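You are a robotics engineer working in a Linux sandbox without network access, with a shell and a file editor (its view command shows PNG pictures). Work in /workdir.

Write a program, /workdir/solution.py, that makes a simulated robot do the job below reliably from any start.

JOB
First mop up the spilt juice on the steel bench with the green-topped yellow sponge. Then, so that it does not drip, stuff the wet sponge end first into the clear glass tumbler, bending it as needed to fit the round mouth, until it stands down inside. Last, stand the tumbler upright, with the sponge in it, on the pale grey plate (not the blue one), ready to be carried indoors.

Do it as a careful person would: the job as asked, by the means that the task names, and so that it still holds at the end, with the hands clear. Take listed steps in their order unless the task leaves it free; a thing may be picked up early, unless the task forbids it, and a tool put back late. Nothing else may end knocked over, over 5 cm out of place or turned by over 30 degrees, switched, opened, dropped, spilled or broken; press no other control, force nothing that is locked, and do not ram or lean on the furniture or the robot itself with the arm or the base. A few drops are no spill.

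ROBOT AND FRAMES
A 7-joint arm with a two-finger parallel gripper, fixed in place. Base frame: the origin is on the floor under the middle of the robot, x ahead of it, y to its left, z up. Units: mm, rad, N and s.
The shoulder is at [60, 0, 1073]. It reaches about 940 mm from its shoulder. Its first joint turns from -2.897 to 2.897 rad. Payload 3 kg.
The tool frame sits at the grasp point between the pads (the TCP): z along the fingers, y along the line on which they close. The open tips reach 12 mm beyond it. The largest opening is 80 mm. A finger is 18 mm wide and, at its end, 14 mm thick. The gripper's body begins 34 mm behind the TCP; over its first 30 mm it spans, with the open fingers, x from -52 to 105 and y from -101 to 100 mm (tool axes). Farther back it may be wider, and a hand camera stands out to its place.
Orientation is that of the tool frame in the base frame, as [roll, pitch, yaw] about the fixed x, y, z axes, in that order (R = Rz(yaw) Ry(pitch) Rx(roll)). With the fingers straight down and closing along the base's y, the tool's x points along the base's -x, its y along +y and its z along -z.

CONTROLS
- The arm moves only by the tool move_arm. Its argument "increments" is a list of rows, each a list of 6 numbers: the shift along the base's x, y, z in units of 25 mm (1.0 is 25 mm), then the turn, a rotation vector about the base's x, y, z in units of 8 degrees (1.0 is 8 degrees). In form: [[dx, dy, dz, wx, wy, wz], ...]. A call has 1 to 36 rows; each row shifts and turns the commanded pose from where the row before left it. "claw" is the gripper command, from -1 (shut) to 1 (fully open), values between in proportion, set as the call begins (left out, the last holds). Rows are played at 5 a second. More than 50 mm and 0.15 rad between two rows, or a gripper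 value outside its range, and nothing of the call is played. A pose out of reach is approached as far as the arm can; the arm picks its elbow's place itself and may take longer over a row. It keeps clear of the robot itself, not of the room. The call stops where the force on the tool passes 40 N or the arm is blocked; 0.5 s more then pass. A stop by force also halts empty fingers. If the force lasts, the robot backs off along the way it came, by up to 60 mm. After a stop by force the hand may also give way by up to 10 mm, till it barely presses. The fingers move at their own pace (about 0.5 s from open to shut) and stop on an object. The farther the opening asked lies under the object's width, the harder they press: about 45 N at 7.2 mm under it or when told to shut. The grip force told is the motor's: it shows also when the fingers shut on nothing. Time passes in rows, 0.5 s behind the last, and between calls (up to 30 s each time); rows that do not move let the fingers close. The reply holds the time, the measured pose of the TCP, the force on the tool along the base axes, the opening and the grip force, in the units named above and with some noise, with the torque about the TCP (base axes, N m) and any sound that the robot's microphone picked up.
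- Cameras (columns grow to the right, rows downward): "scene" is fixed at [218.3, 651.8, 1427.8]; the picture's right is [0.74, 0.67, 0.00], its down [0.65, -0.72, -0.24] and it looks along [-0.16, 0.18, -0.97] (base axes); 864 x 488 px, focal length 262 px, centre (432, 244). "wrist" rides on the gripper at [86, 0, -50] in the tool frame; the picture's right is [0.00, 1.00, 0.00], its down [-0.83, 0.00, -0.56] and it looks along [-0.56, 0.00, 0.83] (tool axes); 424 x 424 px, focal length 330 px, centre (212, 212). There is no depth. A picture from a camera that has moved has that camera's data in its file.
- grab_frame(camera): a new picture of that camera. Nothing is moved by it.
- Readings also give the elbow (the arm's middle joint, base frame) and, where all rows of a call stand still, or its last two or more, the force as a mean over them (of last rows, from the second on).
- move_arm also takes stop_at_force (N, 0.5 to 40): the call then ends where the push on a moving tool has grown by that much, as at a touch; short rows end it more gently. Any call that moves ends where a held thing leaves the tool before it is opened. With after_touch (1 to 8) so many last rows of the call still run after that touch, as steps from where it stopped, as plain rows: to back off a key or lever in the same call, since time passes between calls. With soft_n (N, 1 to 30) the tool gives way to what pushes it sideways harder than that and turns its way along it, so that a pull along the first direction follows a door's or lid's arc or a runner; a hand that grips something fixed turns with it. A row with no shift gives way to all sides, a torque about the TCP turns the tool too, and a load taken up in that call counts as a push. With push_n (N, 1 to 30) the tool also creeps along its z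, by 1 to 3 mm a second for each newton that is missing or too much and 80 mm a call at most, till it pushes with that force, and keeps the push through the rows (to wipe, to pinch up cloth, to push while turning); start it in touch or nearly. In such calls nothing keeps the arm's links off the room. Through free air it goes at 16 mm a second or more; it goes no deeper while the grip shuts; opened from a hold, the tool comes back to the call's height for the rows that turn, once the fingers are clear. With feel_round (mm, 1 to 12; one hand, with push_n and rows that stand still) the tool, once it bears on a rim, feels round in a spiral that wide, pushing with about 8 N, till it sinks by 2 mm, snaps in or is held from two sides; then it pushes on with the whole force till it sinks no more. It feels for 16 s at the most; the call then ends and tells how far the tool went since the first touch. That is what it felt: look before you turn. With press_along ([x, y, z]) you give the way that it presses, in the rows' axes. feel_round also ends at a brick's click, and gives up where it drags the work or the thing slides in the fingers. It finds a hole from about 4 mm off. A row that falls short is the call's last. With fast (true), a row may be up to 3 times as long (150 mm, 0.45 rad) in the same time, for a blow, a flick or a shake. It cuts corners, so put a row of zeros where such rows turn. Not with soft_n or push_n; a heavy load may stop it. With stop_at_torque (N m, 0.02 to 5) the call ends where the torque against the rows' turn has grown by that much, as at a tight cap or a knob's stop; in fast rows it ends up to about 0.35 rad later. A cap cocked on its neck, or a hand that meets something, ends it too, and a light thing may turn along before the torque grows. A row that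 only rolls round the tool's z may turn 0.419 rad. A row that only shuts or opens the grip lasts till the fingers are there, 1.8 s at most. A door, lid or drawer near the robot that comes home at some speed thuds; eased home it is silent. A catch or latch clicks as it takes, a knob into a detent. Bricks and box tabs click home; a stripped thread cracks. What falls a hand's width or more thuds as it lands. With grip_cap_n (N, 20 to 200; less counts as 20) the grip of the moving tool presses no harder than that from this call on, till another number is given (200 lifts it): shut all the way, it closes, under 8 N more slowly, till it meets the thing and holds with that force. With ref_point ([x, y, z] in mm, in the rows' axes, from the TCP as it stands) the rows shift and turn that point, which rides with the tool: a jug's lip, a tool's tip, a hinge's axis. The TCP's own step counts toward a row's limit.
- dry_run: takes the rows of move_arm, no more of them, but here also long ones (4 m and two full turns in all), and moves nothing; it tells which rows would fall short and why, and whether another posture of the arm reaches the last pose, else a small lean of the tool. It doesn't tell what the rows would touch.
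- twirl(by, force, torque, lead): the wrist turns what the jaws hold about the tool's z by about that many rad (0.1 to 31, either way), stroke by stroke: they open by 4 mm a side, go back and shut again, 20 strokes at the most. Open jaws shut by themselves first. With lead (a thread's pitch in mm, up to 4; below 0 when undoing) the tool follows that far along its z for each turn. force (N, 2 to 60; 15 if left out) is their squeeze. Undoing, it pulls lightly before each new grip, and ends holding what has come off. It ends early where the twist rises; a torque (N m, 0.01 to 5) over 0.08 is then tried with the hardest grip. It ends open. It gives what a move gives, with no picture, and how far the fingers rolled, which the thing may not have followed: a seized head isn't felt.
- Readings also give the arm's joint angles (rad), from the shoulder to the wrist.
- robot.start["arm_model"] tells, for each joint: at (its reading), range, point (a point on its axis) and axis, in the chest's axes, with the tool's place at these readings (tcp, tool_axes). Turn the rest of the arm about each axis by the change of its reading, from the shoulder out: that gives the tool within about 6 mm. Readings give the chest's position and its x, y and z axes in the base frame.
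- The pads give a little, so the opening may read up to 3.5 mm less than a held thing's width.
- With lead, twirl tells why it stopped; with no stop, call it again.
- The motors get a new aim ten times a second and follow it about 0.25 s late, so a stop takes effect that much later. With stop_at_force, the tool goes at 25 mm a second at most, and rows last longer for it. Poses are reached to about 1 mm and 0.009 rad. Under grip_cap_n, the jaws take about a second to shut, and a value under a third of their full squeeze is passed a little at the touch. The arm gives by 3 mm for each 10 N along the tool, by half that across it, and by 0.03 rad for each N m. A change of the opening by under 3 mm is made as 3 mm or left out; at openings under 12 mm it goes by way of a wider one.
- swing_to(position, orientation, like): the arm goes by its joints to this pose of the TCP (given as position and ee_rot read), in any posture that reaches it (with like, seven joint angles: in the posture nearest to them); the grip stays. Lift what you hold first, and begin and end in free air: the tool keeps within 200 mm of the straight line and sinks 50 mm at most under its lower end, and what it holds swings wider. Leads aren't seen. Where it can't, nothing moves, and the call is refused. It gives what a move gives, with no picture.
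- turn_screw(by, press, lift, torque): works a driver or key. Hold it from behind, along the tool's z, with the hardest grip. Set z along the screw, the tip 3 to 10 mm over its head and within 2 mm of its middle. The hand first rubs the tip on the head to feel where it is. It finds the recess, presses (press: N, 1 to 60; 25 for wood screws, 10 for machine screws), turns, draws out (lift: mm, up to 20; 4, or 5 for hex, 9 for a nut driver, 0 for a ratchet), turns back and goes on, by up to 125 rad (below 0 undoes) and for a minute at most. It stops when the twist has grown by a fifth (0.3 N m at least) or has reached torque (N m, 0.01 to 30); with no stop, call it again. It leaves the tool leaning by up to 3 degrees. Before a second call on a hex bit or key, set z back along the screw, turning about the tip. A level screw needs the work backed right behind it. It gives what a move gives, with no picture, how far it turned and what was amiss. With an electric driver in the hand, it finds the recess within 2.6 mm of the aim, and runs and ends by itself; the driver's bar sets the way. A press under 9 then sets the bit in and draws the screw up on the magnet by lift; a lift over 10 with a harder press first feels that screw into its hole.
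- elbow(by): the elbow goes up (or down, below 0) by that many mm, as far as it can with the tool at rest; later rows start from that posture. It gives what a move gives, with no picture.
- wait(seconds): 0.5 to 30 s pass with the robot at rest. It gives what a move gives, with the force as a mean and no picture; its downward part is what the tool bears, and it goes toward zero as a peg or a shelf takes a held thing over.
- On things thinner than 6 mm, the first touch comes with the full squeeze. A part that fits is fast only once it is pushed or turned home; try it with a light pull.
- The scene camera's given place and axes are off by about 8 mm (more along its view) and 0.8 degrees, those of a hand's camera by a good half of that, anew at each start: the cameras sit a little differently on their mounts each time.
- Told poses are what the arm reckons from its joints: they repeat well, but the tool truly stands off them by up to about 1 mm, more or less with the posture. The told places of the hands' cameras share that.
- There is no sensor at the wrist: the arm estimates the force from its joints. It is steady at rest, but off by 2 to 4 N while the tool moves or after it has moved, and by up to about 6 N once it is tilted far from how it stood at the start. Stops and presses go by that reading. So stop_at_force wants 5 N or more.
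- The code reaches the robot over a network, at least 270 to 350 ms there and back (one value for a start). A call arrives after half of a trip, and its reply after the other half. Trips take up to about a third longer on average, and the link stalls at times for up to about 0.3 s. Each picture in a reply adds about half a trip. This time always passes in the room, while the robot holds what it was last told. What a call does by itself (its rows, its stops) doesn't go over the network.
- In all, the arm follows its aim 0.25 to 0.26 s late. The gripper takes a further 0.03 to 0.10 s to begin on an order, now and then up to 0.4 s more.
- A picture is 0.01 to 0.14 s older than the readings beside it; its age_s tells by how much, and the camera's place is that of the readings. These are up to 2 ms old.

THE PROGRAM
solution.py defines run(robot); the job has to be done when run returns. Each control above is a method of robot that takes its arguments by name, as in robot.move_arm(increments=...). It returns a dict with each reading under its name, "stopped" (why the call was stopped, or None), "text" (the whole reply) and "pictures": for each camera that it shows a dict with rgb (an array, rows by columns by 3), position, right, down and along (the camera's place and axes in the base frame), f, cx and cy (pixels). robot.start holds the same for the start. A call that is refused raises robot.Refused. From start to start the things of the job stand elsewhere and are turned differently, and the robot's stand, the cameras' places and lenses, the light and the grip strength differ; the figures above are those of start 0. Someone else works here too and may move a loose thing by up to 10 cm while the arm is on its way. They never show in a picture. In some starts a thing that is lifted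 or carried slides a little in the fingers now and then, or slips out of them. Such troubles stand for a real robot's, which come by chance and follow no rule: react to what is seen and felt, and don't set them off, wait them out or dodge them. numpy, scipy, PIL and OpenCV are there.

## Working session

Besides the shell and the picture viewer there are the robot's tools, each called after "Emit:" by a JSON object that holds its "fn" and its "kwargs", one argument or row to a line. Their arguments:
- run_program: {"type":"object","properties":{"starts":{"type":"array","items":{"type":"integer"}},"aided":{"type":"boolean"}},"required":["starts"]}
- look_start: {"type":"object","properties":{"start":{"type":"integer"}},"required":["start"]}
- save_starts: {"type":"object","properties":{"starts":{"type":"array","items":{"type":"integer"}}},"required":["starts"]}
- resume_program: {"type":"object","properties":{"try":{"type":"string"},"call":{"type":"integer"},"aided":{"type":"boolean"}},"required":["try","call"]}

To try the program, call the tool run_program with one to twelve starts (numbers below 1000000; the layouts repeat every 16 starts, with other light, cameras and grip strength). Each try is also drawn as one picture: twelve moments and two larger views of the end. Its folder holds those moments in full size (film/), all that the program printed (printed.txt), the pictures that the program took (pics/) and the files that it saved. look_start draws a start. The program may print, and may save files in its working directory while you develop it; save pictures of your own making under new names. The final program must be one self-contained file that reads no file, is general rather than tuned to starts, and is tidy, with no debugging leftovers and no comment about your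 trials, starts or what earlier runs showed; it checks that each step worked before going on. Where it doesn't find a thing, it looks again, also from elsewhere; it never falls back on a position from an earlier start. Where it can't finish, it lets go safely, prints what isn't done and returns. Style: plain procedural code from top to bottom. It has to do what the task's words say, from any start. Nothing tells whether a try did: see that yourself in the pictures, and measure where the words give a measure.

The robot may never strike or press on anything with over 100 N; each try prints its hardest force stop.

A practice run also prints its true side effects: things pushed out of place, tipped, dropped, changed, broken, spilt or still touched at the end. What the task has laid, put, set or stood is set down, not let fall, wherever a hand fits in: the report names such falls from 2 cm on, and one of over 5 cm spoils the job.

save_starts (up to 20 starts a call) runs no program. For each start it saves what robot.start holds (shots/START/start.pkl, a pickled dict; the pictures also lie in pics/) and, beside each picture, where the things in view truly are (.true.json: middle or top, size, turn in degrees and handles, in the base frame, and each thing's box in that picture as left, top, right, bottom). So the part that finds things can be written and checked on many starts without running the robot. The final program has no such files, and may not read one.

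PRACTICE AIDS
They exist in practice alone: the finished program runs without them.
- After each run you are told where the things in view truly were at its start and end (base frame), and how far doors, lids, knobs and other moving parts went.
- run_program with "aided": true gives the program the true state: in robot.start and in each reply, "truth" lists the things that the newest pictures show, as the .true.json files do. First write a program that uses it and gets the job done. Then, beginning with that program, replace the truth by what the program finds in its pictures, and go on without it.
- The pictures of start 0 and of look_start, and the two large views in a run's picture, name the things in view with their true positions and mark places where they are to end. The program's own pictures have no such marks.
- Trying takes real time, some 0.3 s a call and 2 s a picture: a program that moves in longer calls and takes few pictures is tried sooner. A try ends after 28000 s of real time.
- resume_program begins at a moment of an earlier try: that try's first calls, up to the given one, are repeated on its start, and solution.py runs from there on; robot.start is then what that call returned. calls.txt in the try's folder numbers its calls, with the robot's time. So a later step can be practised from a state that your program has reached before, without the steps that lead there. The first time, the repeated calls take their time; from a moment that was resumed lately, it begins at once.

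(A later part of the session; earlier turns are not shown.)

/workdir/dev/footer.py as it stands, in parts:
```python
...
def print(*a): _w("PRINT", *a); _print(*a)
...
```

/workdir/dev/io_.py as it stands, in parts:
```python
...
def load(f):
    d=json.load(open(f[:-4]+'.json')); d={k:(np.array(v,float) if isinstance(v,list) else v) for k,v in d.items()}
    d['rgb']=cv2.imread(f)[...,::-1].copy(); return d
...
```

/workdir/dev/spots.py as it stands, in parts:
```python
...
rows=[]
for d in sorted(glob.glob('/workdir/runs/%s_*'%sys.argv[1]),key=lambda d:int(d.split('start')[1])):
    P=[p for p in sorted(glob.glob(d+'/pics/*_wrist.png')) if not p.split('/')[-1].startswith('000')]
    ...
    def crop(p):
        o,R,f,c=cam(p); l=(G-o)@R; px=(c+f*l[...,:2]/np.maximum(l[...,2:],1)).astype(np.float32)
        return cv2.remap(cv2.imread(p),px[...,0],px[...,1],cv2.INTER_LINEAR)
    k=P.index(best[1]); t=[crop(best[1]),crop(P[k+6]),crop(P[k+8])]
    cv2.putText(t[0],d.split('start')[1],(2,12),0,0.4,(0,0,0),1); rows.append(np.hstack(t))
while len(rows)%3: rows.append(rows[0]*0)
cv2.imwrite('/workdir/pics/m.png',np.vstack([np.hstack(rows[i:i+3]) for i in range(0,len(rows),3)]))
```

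View /workdir/pics/m.png

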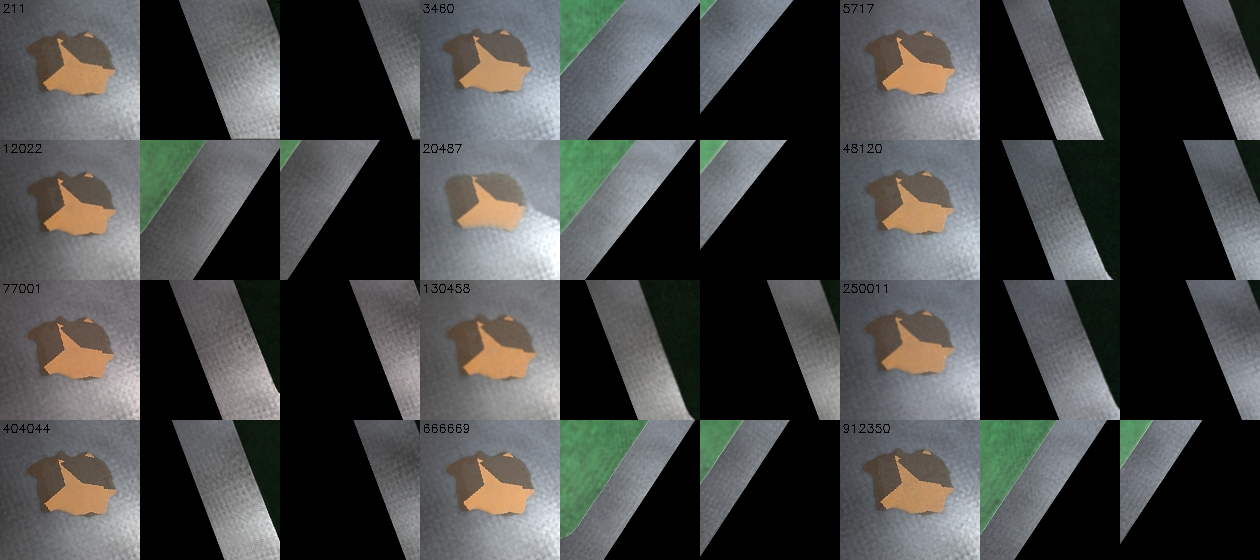

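Emit:
{"fn": "run_program", "kwargs": {
  "starts": [1023,8192,31337,64002,99999,181805,333342,500003,720728,818188,876547,999995]
}}

```text
start 1023: the program ran to its end; ended at 211 s after 83 calls; force stops 0; side effects: none; picture: runs/029_start1023/film.png
truly, at the start (base frame, mm): sponge middle [577.0, 598.0, 876.0]; glass top [327.0, 608.0, 872.0], turned 69.0 degrees; tumbler middle [327.0, 608.0, 906.0], turned 69.0 degrees; serving plate middle [59.0, 815.0, 872.0], turned 106.0 degrees
truly, at the end (base frame, mm): sponge middle [57.0, 818.0, 926.0]; tumbler middle [57.0, 818.0, 912.0], turned 46.0 degrees; serving plate middle [59.0, 815.0, 872.0], turned 106.0 degrees
truly, parts that move: smoker box lid turns from 0 (shut) to 110 (open) degrees: -0 at the start, -0 to -0 on the way, -0 at the end; left bench drawer slides from 0 (shut) to 380 (open) mm: 0 at the start, 0 to 0 on the way, 0 at the end
Done: the juice is mopped up and the tumbler stands on the grey plate with the sponge in it.

start 8192: the program ran to its end; ended at 216 s after 82 calls; force stops 0; side effects: none; picture: runs/029_start8192/film.png
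truly, at the start (base frame, mm): sponge middle [598.0, 578.0, 876.0]; glass top [285.0, 437.0, 872.0], turned -97.0 degrees; tumbler middle [285.0, 437.0, 906.0], turned -97.0 degrees; serving plate middle [8.0, 771.0, 872.0], turned 78.0 degrees
truly, at the end (base frame, mm): sponge middle [7.0, 772.0, 926.0]; tumbler middle [7.0, 772.0, 912.0], turned -125.0 degrees; serving plate middle [8.0, 771.0, 872.0], turned 78.0 degrees
truly, parts that move: smoker box lid turns from 0 (shut) to 110 (open) degrees: -0 at the start, -0 to -0 on the way, -0 at the end; left bench drawer slides from 0 (shut) to 380 (open) mm: 0 at the start, 0 to 0 on the way, 0 at the end
Done: the juice is mopped up and the tumbler stands on the grey plate with the sponge in it.

start 31337: the program ran to its end; ended at 200 s after 81 calls; force stops 0; side effects: none; picture: runs/029_start31337/film.png
truly, at the start (base frame, mm): sponge middle [392.0, 533.0, 876.0]; glass top [343.0, 665.0, 872.0], turned -148.0 degrees; tumbler middle [343.0, 665.0, 906.0], turned -148.0 degrees; serving plate middle [102.0, 757.0, 872.0], turned -91.0 degrees
truly, at the end (base frame, mm): sponge middle [104.0, 760.0, 926.0]; glass top [104.0, 760.0, 878.0], turned 176.0 degrees; tumbler middle [104.0, 760.0, 912.0], turned 176.0 degrees; serving plate middle [102.0, 757.0, 872.0], turned -91.0 degrees; smoker box lid middle [430.0, 786.0, 908.0], turned to -0.0 degrees (shut 0.0, open 110.0)
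truly, parts that move: smoker box lid turns from 0 (shut) to 110 (open) degrees: -0 at the start, -0 to -0 on the way, -0 at the end; left bench drawer slides from 0 (shut) to 380 (open) mm: 0 at the start, 0 to 0 on the way, 0 at the end
Done: the juice is mopped up and the tumbler stands on the grey plate with the sponge in it.

start 64002: the program ran to its end; ended at 314 s after 123 calls; force stops 0; side effects: none; picture: runs/029_start64002/film.png
truly, at the start (base frame, mm): sponge middle [543.0, 576.0, 876.0]; glass top [393.0, 611.0, 872.0], turned 97.0 degrees; tumbler middle [393.0, 611.0, 906.0], turned 97.0 degrees; serving plate middle [80.0, 700.0, 872.0], turned 0.0 degrees
truly, at the end (base frame, mm): sponge middle [81.0, 701.0, 926.0]; tumbler middle [81.0, 700.0, 912.0], turned 72.0 degrees; serving plate middle [80.0, 700.0, 872.0], turned 0.0 degrees
truly, parts that move: smoker box lid turns from 0 (shut) to 110 (open) degrees: -0 at the start, -0 to -0 on the way, -0 at the end
Setback: the tumbler is not seen where it was
Setback: the tumbler slipped out of the fingers
Done: the juice is mopped up and the tumbler stands on the grey plate with the sponge in it.

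start 99999: the program ran to its end; ended at 227 s after 96 calls; force stops 0; side effects: none; picture: runs/029_start99999/film.png
truly, at the start (base frame, mm): sponge middle [577.0, 598.0, 876.0]; glass top [327.0, 608.0, 872.0], turned 69.0 degrees; tumbler middle [327.0, 608.0, 906.0], turned 69.0 degrees; serving plate middle [59.0, 815.0, 872.0], turned 106.0 degrees; smoker box lid middle [430.0, 836.0, 908.0], turned to -0.0 degrees (shut 0.0, open 110.0)
truly, at the end (base frame, mm): sponge middle [55.0, 816.0, 925.0]; tumbler middle [55.0, 816.0, 912.0], turned 35.0 degrees; serving plate middle [59.0, 815.0, 872.0], turned 106.0 degrees
truly, parts that move: smoker box lid turns from 0 (shut) to 110 (open) degrees: -0 at the start, -0 to -0 on the way, -0 at the end; left bench drawer slides from 0 (shut) to 380 (open) mm: 0 at the start, 0 to 0 on the way, 0 at the end
Setback: the arm did not get there: stopped in row 3: the arm was blocked (arm near the robot's body); the commanded pose is now the measured one
Done: the juice is mopped up and the tumbler stands on the grey plate with the sponge in it.

start 181805: the program ran to its end; ended at 193 s after 82 calls; force stops 0; side effects: none; picture: runs/029_start181805/film.png
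truly, at the start (base frame, mm): sponge middle [451.0, 536.0, 876.0]; glass top [283.0, 487.0, 872.0], turned 103.0 degrees; tumbler middle [283.0, 487.0, 906.0], turned 103.0 degrees; serving plate middle [30.0, 750.0, 872.0], turned 0.0 degrees
truly, at the end (base frame, mm): sponge middle [29.0, 751.0, 926.0]; tumbler middle [29.0, 750.0, 912.0], turned 80.0 degrees; serving plate middle [30.0, 750.0, 872.0], turned 0.0 degrees
truly, parts that move: smoker box lid turns from 0 (shut) to 110 (open) degrees: -0 at the start, -0 to -0 on the way, -0 at the end; left bench drawer slides from 0 (shut) to 380 (open) mm: 0 at the start, 0 to 0 on the way, 0 at the end
Done: the juice is mopped up and the tumbler stands on the grey plate with the sponge in it.

start 333342: the program ran to its end; ended at 214 s after 81 calls; force stops 0; side effects: none; picture: runs/029_start333342/film.png
truly, at the start (base frame, mm): sponge middle [399.0, 517.0, 876.0]; glass top [360.0, 663.0, 872.0], turned 28.0 degrees; tumbler middle [360.0, 663.0, 906.0], turned 28.0 degrees; serving plate middle [39.0, 851.0, 872.0], turned -7.0 degrees
truly, at the end (base frame, mm): sponge middle [39.0, 853.0, 925.0]; glass top [38.0, 852.0, 878.0], turned 133.0 degrees; tumbler middle [38.0, 852.0, 912.0], turned 133.0 degrees; serving plate middle [39.0, 851.0, 872.0], turned -7.0 degrees; smoker box lid middle [380.0, 786.0, 908.0], turned to -0.0 degrees (shut 0.0, open 110.0); wood chunk bowl middle [280.0, 990.0, 894.0], turned 0.0 degrees; water jug middle [10.0, 1140.0, 965.0], turned -40.0 degrees
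truly, parts that move: smoker box lid turns from 0 (shut) to 110 (open) degrees: -0 at the start, -0 to -0 on the way, -0 at the end; left bench drawer slides from 0 (shut) to 380 (open) mm: 0 at the start, 0 to 0 on the way, 0 at the end; right bench drawer slides from 0 (shut) to 380 (open) mm: 0 at the start, 0 to 0 on the way, 0 at the end
Done: the juice is mopped up and the tumbler stands on the grey plate with the sponge in it.

start 500003: the program ran to its end; ended at 217 s after 82 calls; force stops 0; side effects: none; picture: runs/029_start500003/film.png
truly, at the start (base frame, mm): sponge middle [314.0, 533.0, 876.0]; glass top [428.0, 614.0, 872.0], turned 179.0 degrees; tumbler middle [428.0, 614.0, 906.0], turned 179.0 degrees; serving plate middle [77.0, 857.0, 872.0], turned 85.0 degrees
truly, at the end (base frame, mm): sponge middle [72.0, 859.0, 925.0]; glass top [71.0, 859.0, 878.0], turned -75.0 degrees; tumbler middle [71.0, 859.0, 912.0], turned -75.0 degrees; serving plate middle [77.0, 857.0, 872.0], turned 85.0 degrees; hickory chunk middle [315.0, 990.0, 898.0], turned 90.0 degrees; smoker box lid middle [430.0, 786.0, 908.0], turned to -0.0 degrees (shut 0.0, open 110.0); hickory chunk middle [330.0, 975.0, 878.0], turned 0.0 degrees; wood chunk bowl middle [330.0, 990.0, 894.0], turned 0.0 degrees; hickory chunk middle [345.0, 991.0, 898.0], turned 90.0 degrees; water jug middle [60.0, 1140.0, 965.0], turned -40.0 degrees; smoker box middle [430.0, 790.0, 883.0], turned 0.0 degrees; hickory chunk middle [331.0, 1006.0, 878.0], turned 0.0 degrees
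truly, parts that move: smoker box lid turns from 0 (shut) to 110 (open) degrees: -0 at the start, -0 to -0 on the way, -0 at the end; left bench drawer slides from 0 (shut) to 380 (open) mm: 0 at the start, 0 to 0 on the way, 0 at the end
Done: the juice is mopped up and the tumbler stands on the grey plate with the sponge in it.

start 720728: the program ran to its end; ended at 227 s after 83 calls; force stops 0; side effects: none; picture: runs/029_start720728/film.png
truly, at the start (base frame, mm): sponge middle [685.0, 610.0, 876.0]; glass top [355.0, 621.0, 872.0], turned 174.0 degrees; tumbler middle [355.0, 621.0, 906.0], turned 174.0 degrees; serving plate middle [76.0, 821.0, 872.0], turned 169.0 degrees
truly, at the end (base frame, mm): sponge middle [75.0, 820.0, 926.0]; tumbler middle [76.0, 819.0, 912.0], turned 153.0 degrees; serving plate middle [76.0, 821.0, 872.0], turned 169.0 degrees; smoker box lid middle [430.0, 786.0, 908.0], turned to -0.0 degrees (shut 0.0, open 110.0); hickory chunk middle [315.0, 990.0, 898.0], turned 90.0 degrees
truly, parts that move: smoker box lid turns from 0 (shut) to 110 (open) degrees: -0 at the start, -0 to -0 on the way, -0 at the end; left bench drawer slides from 0 (shut) to 380 (open) mm: 0 at the start, 0 to 0 on the way, 0 at the end
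Done: the juice is mopped up and the tumbler stands on the grey plate with the sponge in it.

start 818188: the program ran to its end; ended at 217 s after 82 calls; force stops 0; side effects: none; picture: runs/029_start818188/film.png
truly, at the start (base frame, mm): sponge middle [405.0, 483.0, 876.0]; glass top [348.0, 664.0, 872.0], turned 173.0 degrees; tumbler middle [348.0, 664.0, 906.0], turned 173.0 degrees; serving plate middle [51.0, 851.0, 872.0], turned -178.0 degrees
truly, at the end (base frame, mm): sponge middle [53.0, 855.0, 926.0]; tumbler middle [54.0, 854.0, 912.0], turned -167.0 degrees; serving plate middle [51.0, 851.0, 872.0], turned -178.0 degrees; hickory chunk middle [315.0, 990.0, 898.0], turned 90.0 degrees; smoker box lid middle [430.0, 786.0, 908.0], turned to -0.0 degrees (shut 0.0, open 110.0); hickory chunk middle [330.0, 975.0, 878.0], turned 0.0 degrees; wood chunk bowl middle [330.0, 990.0, 894.0], turned 0.0 degrees; water jug middle [60.0, 1140.0, 965.0], turned -40.0 degrees
truly, parts that move: smoker box lid turns from 0 (shut) to 110 (open) degrees: -0 at the start, -0 to -0 on the way, -0 at the end; left bench drawer slides from 0 (shut) to 380 (open) mm: 0 at the start, 0 to 0 on the way, 0 at the end; grill cleaner bottle trigger turns from 0 (shut) to 20 (open) degrees: -0 at the start, -0 to -0 on the way, -0 at the end
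Done: the juice is mopped up and the tumbler stands on the grey plate with the sponge in it.

start 876547: the program ran to its end; ended at 214 s after 83 calls; force stops 0; side effects: none; picture: runs/029_start876547/film.png
truly, at the start (base frame, mm): sponge middle [314.0, 533.0, 876.0]; glass top [428.0, 614.0, 872.0], turned 179.0 degrees; tumbler middle [428.0, 614.0, 906.0], turned 179.0 degrees; serving plate middle [77.0, 857.0, 872.0], turned 85.0 degrees
truly, at the end (base frame, mm): sponge middle [79.0, 863.0, 926.0]; tumbler middle [78.0, 862.0, 912.0], turned -69.0 degrees; serving plate middle [77.0, 857.0, 872.0], turned 86.0 degrees; hickory chunk middle [315.0, 990.0, 898.0], turned 90.0 degrees; water jug middle [60.0, 1140.0, 965.0], turned -40.0 degrees; hickory chunk middle [330.0, 975.0, 878.0], turned 0.0 degrees; wood chunk bowl middle [330.0, 990.0, 894.0], turned 0.0 degrees; smoker box lid middle [430.0, 786.0, 908.0], turned to -0.0 degrees (shut 0.0, open 110.0); hickory chunk middle [345.0, 991.0, 898.0], turned 90.0 degrees
truly, parts that move: smoker box lid turns from 0 (shut) to 110 (open) degrees: -0 at the start, -0 to -0 on the way, -0 at the end; left bench drawer slides from 0 (shut) to 380 (open) mm: 0 at the start, 0 to 0 on the way, 0 at the end
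Done: the juice is mopped up and the tumbler stands on the grey plate with the sponge in it.

start 999995: the program ran to its end; ended at 226 s after 83 calls; force stops 0; side effects: none; picture: runs/029_start999995/film.png
truly, at the start (base frame, mm): sponge middle [619.0, 624.0, 876.0]; glass top [462.0, 532.0, 872.0], turned 146.0 degrees; tumbler middle [462.0, 532.0, 906.0], turned 146.0 degrees; serving plate middle [63.0, 835.0, 872.0], turned -169.0 degrees
truly, at the end (base frame, mm): sponge middle [62.0, 834.0, 926.0]; tumbler middle [63.0, 834.0, 912.0], turned 179.0 degrees; serving plate middle [63.0, 835.0, 872.0], turned -169.0 degrees
truly, parts that move: smoker box lid turns from 0 (shut) to 110 (open) degrees: -0 at the start, -0 to -0 on the way, -0 at the end; left bench drawer slides from 0 (shut) to 380 (open) mm: 0 at the start, 0 to 0 on the way, 0 at the end
Done: the juice is mopped up and the tumbler stands on the grey plate with the sponge in it.
```

```bash
cd /workdir && python3 - <<'EOF'
s=open('dev/spots.py').read()
s=s.replace("t=[crop(best[1]),crop(P[k+6]),crop(P[k+8])]","C=[crop(p) for p in P[k+11:]]; t=[crop(best[1]),max(C,key=lambda c:(c.max(-1)>45).mean()-c[20:120,20:120].std()/400)]")
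s=s.replace("glob.glob('/workdir/runs/%s_*'%sys.argv[1])","sum((glob.glob('/workdir/runs/%s_*'%a) for a in sys.argv[1:]),[])").replace("%3:","%4:").replace("i+3]","i+4]").replace("len(rows),3)","len(rows),4)")
open('dev/spots.py','w').write(s)
EOF
ls runs | tail -3; python3 dev/spots.py 027 029; md5sum solution.py
```

```text
029_start876547
029_start99999
029_start999995
1a4bf6dd702ef858dfb7a8089b49b3fb  solution.py
```

View /workdir/pics/m.png

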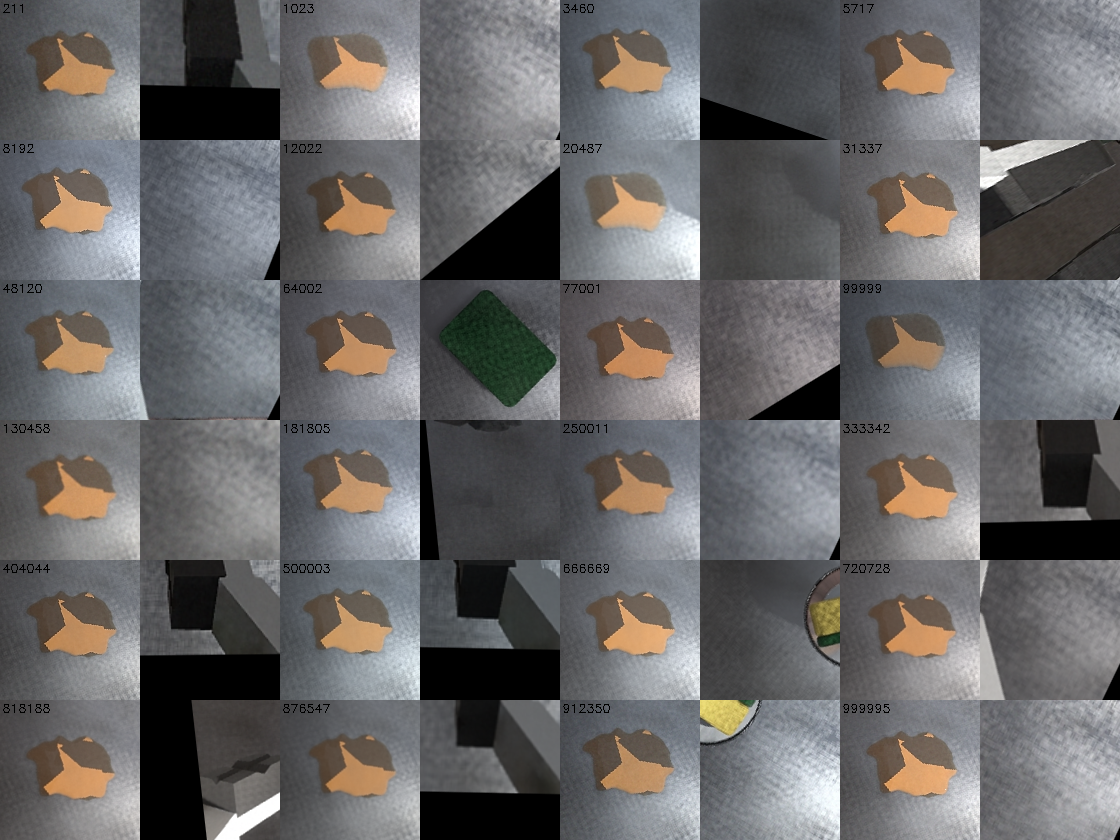

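```bash
cd /workdir && for r in 029_start99999 029_start64002 029_start1023; do awk '{d=$2-p; p=$2; printf "%s:%s(%.1f) ", $1, substr($4,1,1), d}' runs/$r/calls.txt; echo; echo; done; python3 - <<'EOF'
import cv2,glob,numpy as np
rows=[]
for s in (211,31337,64002,333342,404044,500003,818188,876547):
    d=glob.glob('/workdir/runs/02[79]_start%d'%s)[0]; F=[cv2.imread(f) for f in sorted(glob.glob(d+'/film/*.png'))]
    rows.append(cv2.resize(np.hstack([F[0],F[-1]]),None,fx=.5,fy=.5,interpolation=cv2.INTER_AREA))
cv2.imwrite('/workdir/pics/m2.png',np.vstack([np.hstack(rows[i:i+2]) for i in range(0,8,2)]))
EOF
```

```text
1:m(3.9) 2:g(0.3) 3:m(4.3) 4:g(0.3) 5:m(4.3) 6:g(0.3) 7:m(6.0) 8:g(0.3) 9:m(4.2) 10:g(0.3) 11:m(3.2) 12:g(0.3) 13:m(3.2) 14:g(0.3) 15:m(3.3) 16:g(0.3) 17:m(2.9) 18:g(0.3) 19:m(4.1) 20:g(0.3) 21:m(2.5) 22:g(0.3) 23:m(6.7) 24:m(1.8) 25:m(6.0) 26:m(2.8) 27:m(1.8) 28:m(1.8) 29:m(2.0) 30:g(0.3) 31:m(2.3) 32:g(0.3) 33:m(7.2) 34:m(1.8) 35:g(0.3) 36:m(8.3) 37:m(8.0) 38:m(3.8) 39:m(1.8) 40:m(5.0) 41:g(0.3) 42:m(1.8) 43:g(0.3) 44:m(2.0) 45:g(0.3) 46:g(0.5) 47:m(3.3) 48:g(0.3) 49:m(2.2) 50:m(3.4) 51:g(0.4) 52:m(3.3) 53:m(1.9) 54:m(2.1) 55:m(5.5) 56:g(0.3) 57:m(4.1) 58:g(0.3) 59:m(3.8) 60:m(2.0) 61:m(5.2) 62:g(0.3) 63:m(3.7) 64:g(0.3) 65:m(2.9) 66:g(0.3) 67:m(4.8) 68:m(1.4) 69:m(2.2) 70:m(2.8) 71:m(6.4) 72:g(0.3) 73:m(4.2) 74:m(2.3) 75:m(2.3) 76:m(1.6) 77:m(3.9) 78:g(0.3) 79:m(2.3) 80:g(0.3) 81:m(1.5) 82:m(2.0) 83:g(0.3) 84:m(2.0) 85:g(0.3) 86:m(8.7) 87:g(0.3) 88:m(2.5) 89:g(0.3) 90:m(2.4) 91:g(0.3) 92:m(7.4) 93:g(0.3) 94:m(2.8) 95:g(0.3) 96:m(2.1) 

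1:m(3.9) 2:g(0.3) 3:m(4.4) 4:g(0.3) 5:m(4.2) 6:g(0.3) 7:m(5.4) 8:g(0.3) 9:m(4.3) 10:g(0.3) 11:m(3.3) 12:g(0.4) 13:m(3.2) 14:g(0.4) 15:m(3.2) 16:g(0.4) 17:m(3.4) 18:g(0.4) 19:m(4.2) 20:g(0.3) 21:m(4.7) 22:g(0.3) 23:m(6.8) 24:m(1.6) 25:m(1.6) 26:m(6.0) 27:m(2.8) 28:m(1.8) 29:m(1.8) 30:m(2.7) 31:g(0.3) 32:m(6.7) 33:g(0.3) 34:m(7.0) 35:m(1.9) 36:g(0.3) 37:m(8.3) 38:m(8.0) 39:m(3.2) 40:m(1.9) 41:m(4.6) 42:g(0.3) 43:m(1.9) 44:g(0.3) 45:m(2.1) 46:g(0.3) 47:g(0.6) 48:m(4.7) 49:g(0.3) 50:m(2.2) 51:m(3.4) 52:g(0.3) 53:m(2.3) 54:m(7.6) 55:m(3.1) 56:m(1.8) 57:m(2.0) 58:m(1.5) 59:m(3.9) 60:g(0.3) 61:m(3.3) 62:g(0.3) 63:m(3.5) 64:g(0.3) 65:m(6.8) 66:m(2.4) 67:m(1.7) 68:g(0.3) 69:g(0.6) 70:m(8.4) 71:g(0.3) 72:m(2.2) 73:m(4.2) 74:g(0.3) 75:m(3.2) 76:m(2.6) 77:m(2.3) 78:m(4.8) 79:g(0.3) 80:m(4.2) 81:g(0.3) 82:m(3.8) 83:m(2.1) 84:m(4.8) 85:g(0.3) 86:m(3.7) 87:g(0.3) 88:m(6.6) 89:g(0.4) 90:m(4.8) 91:m(1.4) 92:m(2.2) 93:m(2.8) 94:m(2.0) 95:m(7.1) 96:g(0.3) 97:m(3.9) 98:g(0.3) 99:m(1.9) 100:g(0.3) 101:m(7.5) 102:g(0.4) 103:m(4.0) 104:g(0.3) 105:m(4.1) 106:g(0.3) 107:m(4.0) 108:g(0.3) 109:m(3.9) 110:g(0.3) 111:m(4.8) 112:m(1.5) 113:m(2.2) 114:m(3.0) 115:m(5.9) 116:g(0.3) 117:m(4.2) 118:m(1.8) 119:m(2.2) 120:m(1.7) 121:m(3.0) 122:g(0.3) 123:m(2.2) 

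1:m(3.9) 2:g(0.4) 3:m(4.5) 4:g(0.3) 5:m(4.3) 6:g(0.4) 7:m(5.9) 8:g(0.3) 9:m(4.3) 10:g(0.3) 11:m(3.2) 12:g(0.3) 13:m(3.3) 14:g(0.3) 15:m(3.3) 16:g(0.4) 17:m(2.9) 18:g(0.3) 19:m(4.2) 20:g(0.3) 21:m(2.5) 22:g(0.3) 23:m(6.8) 24:m(1.8) 25:m(6.0) 26:m(3.1) 27:m(1.9) 28:m(1.8) 29:m(2.1) 30:g(0.4) 31:m(2.2) 32:g(0.4) 33:m(6.8) 34:m(1.8) 35:g(0.3) 36:m(8.3) 37:m(8.0) 38:m(3.7) 39:m(1.8) 40:m(5.1) 41:g(0.4) 42:m(1.9) 43:g(0.5) 44:m(2.0) 45:g(0.4) 46:g(0.5) 47:m(3.4) 48:g(0.4) 49:m(2.2) 50:m(3.4) 51:g(0.4) 52:m(3.4) 53:m(1.9) 54:m(2.2) 55:m(4.9) 56:g(0.4) 57:m(4.2) 58:g(0.4) 59:m(3.8) 60:m(2.1) 61:m(5.3) 62:g(0.3) 63:m(3.5) 64:g(0.4) 65:m(6.7) 66:g(0.3) 67:m(4.9) 68:m(1.4) 69:m(2.3) 70:m(3.1) 71:m(6.5) 72:g(0.3) 73:m(3.3) 74:m(1.7) 75:m(1.8) 76:m(2.3) 77:m(1.5) 78:m(8.3) 79:m(4.2) 80:g(0.3) 81:m(2.3) 82:g(0.4) 83:m(2.3) 
```

View /workdir/pics/m2.png

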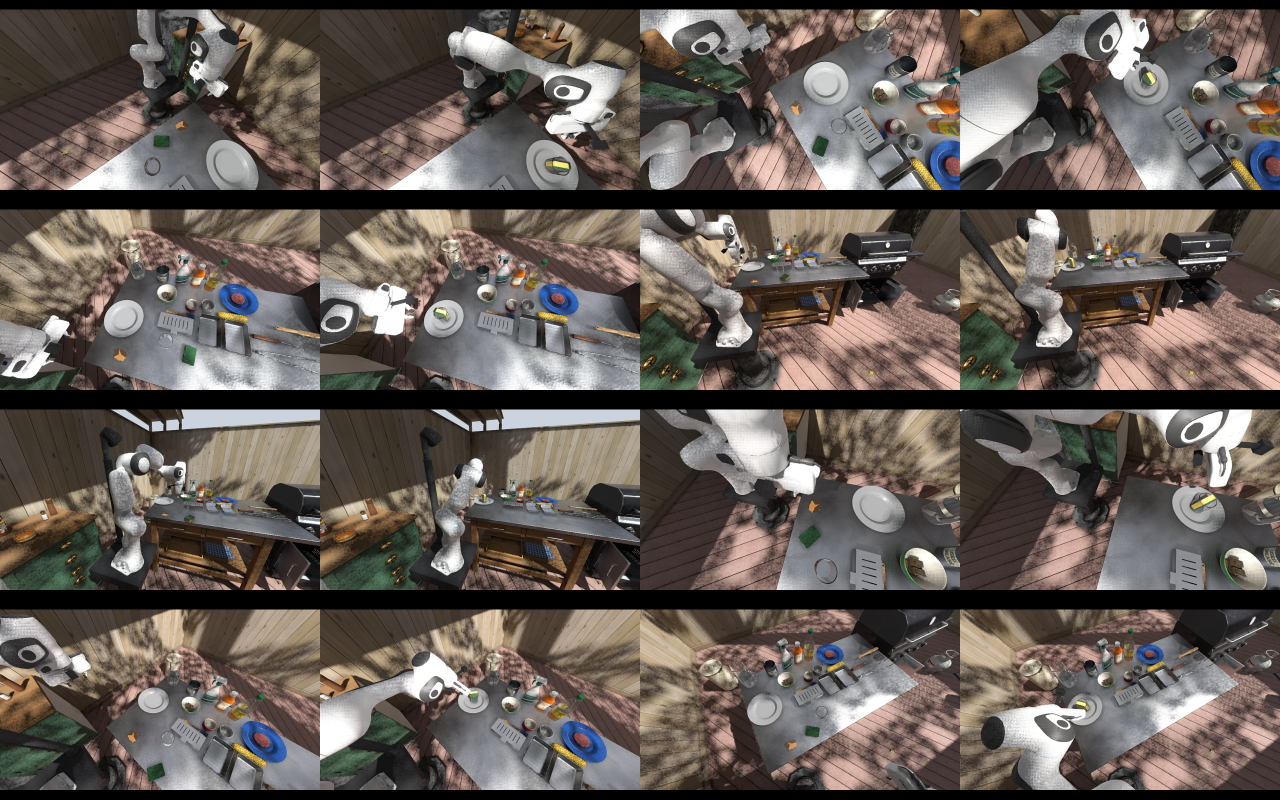

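View /workdir/runs/029_start99999/film.png

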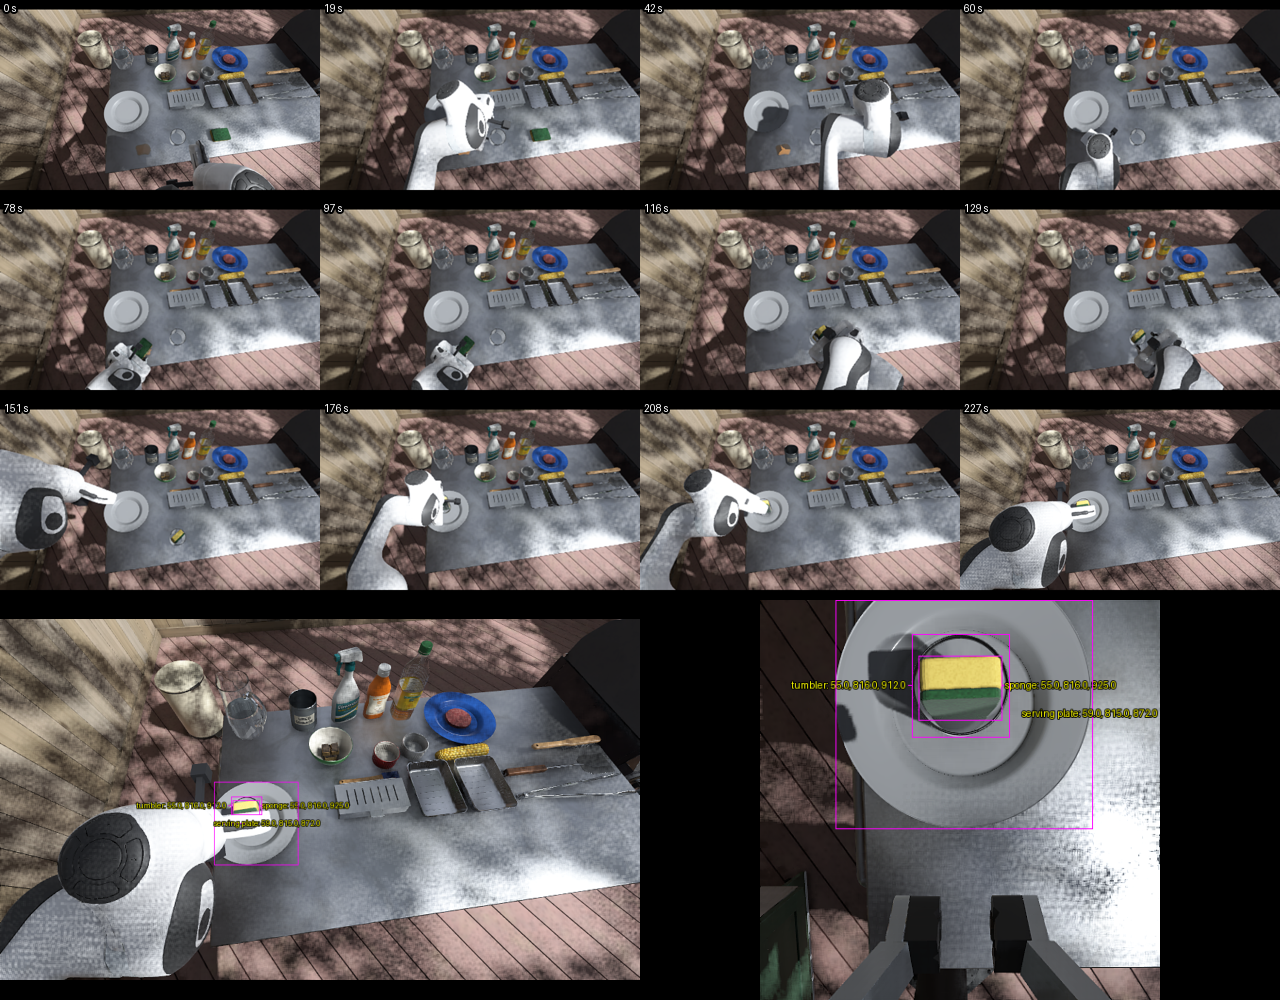

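```bash
cd /workdir && python3 - <<'EOF'
import cv2,glob,numpy as np
rows=[]
for s,(x,y) in ((333342,(228,182)),(404044,(322,222))):
    d=glob.glob('/workdir/runs/02[79]_start%d'%s)[0]; F=[cv2.imread(f) for f in sorted(glob.glob(d+'/film/*.png'))]
    rows.append(np.hstack([cv2.resize(F[i][y-30:y+30,x-40:x+40],(240,180),interpolation=cv2.INTER_CUBIC) for i in (0,8,9,10,11)]))
P=[p for p in sorted(glob.glob('/workdir/runs/029_start64002/pics/*_wrist.png')) if not p.split('/')[-1].startswith('000')]
rows.append(np.hstack([cv2.resize(cv2.imread(P[i]),(300,300),interpolation=cv2.INTER_AREA) for i in (18,19,20,26)]))
rows.append(np.hstack([cv2.resize(cv2.imread(P[i]),(300,300),interpolation=cv2.INTER_AREA) for i in (31,32,33,35)]))
cv2.imwrite('/workdir/pics/m.png',np.vstack(rows))
import json
for i in (18,19,20,26): print(json.load(open(P[i][:-3]+'json'))['position'])
EOF
```

```text
[442.8, 524.3, 1028.0]
[441.8, 525.5, 972.8]
[393.8, 610.9, 1151.2]
[443.5, 525.8, 972.2]
```

View /workdir/pics/m.png

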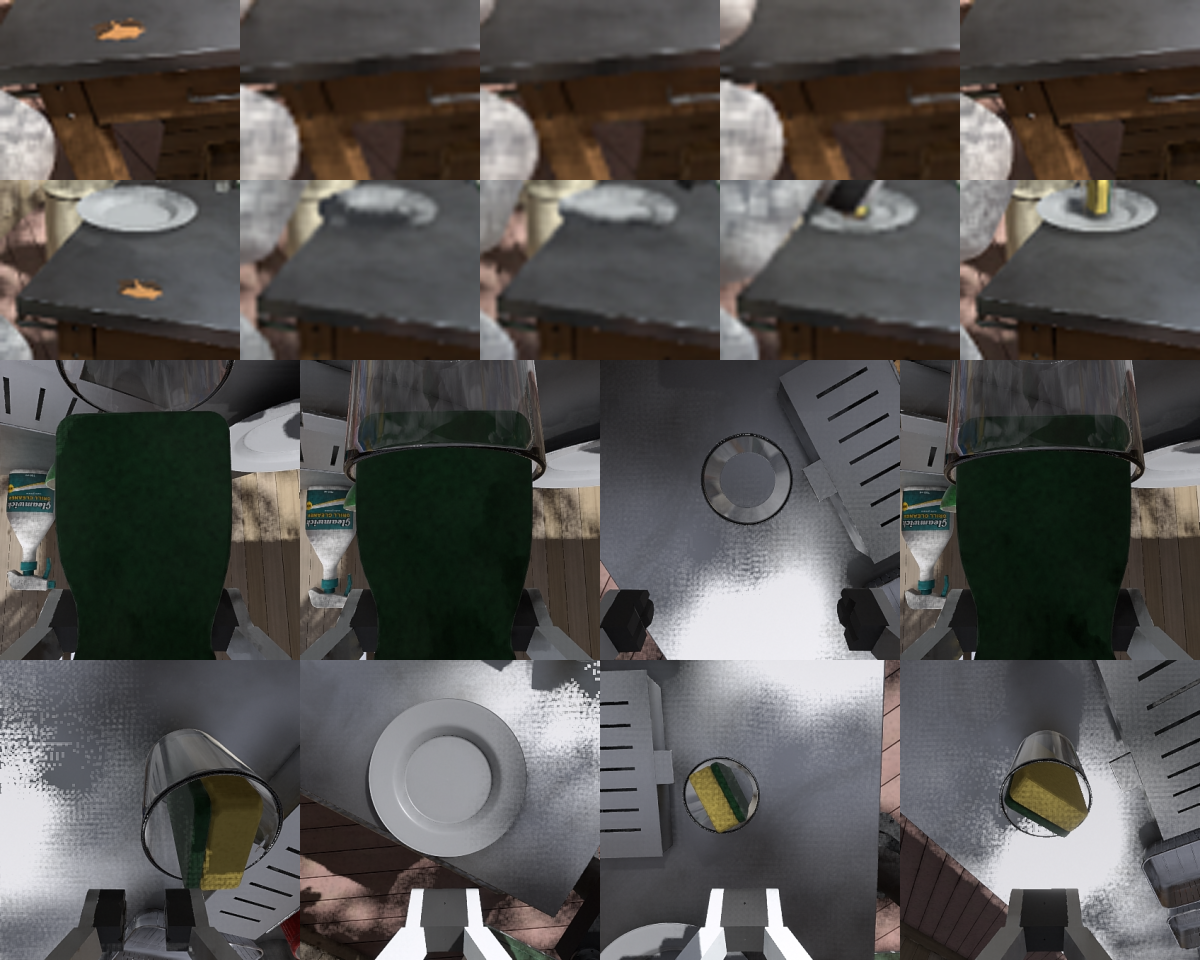

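```bash
cd /workdir && md5sum solution.py runs/029_start999995/solution.py && grep -c -E "truth|pickle|open\(|development" solution.py; tail -16 solution.py
```

```text
1a4bf6dd702ef858dfb7a8089b49b3fb  solution.py
1a4bf6dd702ef858dfb7a8089b49b3fb  runs/029_start999995/solution.py
0

def run(robot):
    begin(robot)
    upset = False
    for _ in range(16):
        try:
            if work(upset):
                print("Done: the juice is mopped up and the tumbler stands on the grey plate with the sponge in it.")
                return
            upset = False
        except (RuntimeError, ValueError, robot.Refused) as setback:
            print("Setback:", setback)
            upset = True
            let_go()
    steps = ["mopping up the juice", "standing the sponge in the tumbler", "standing the tumbler on the grey plate"]
    print("Not done:", ", ".join(steps[state["mopped"] + state["seated"]:]) + ".")
```

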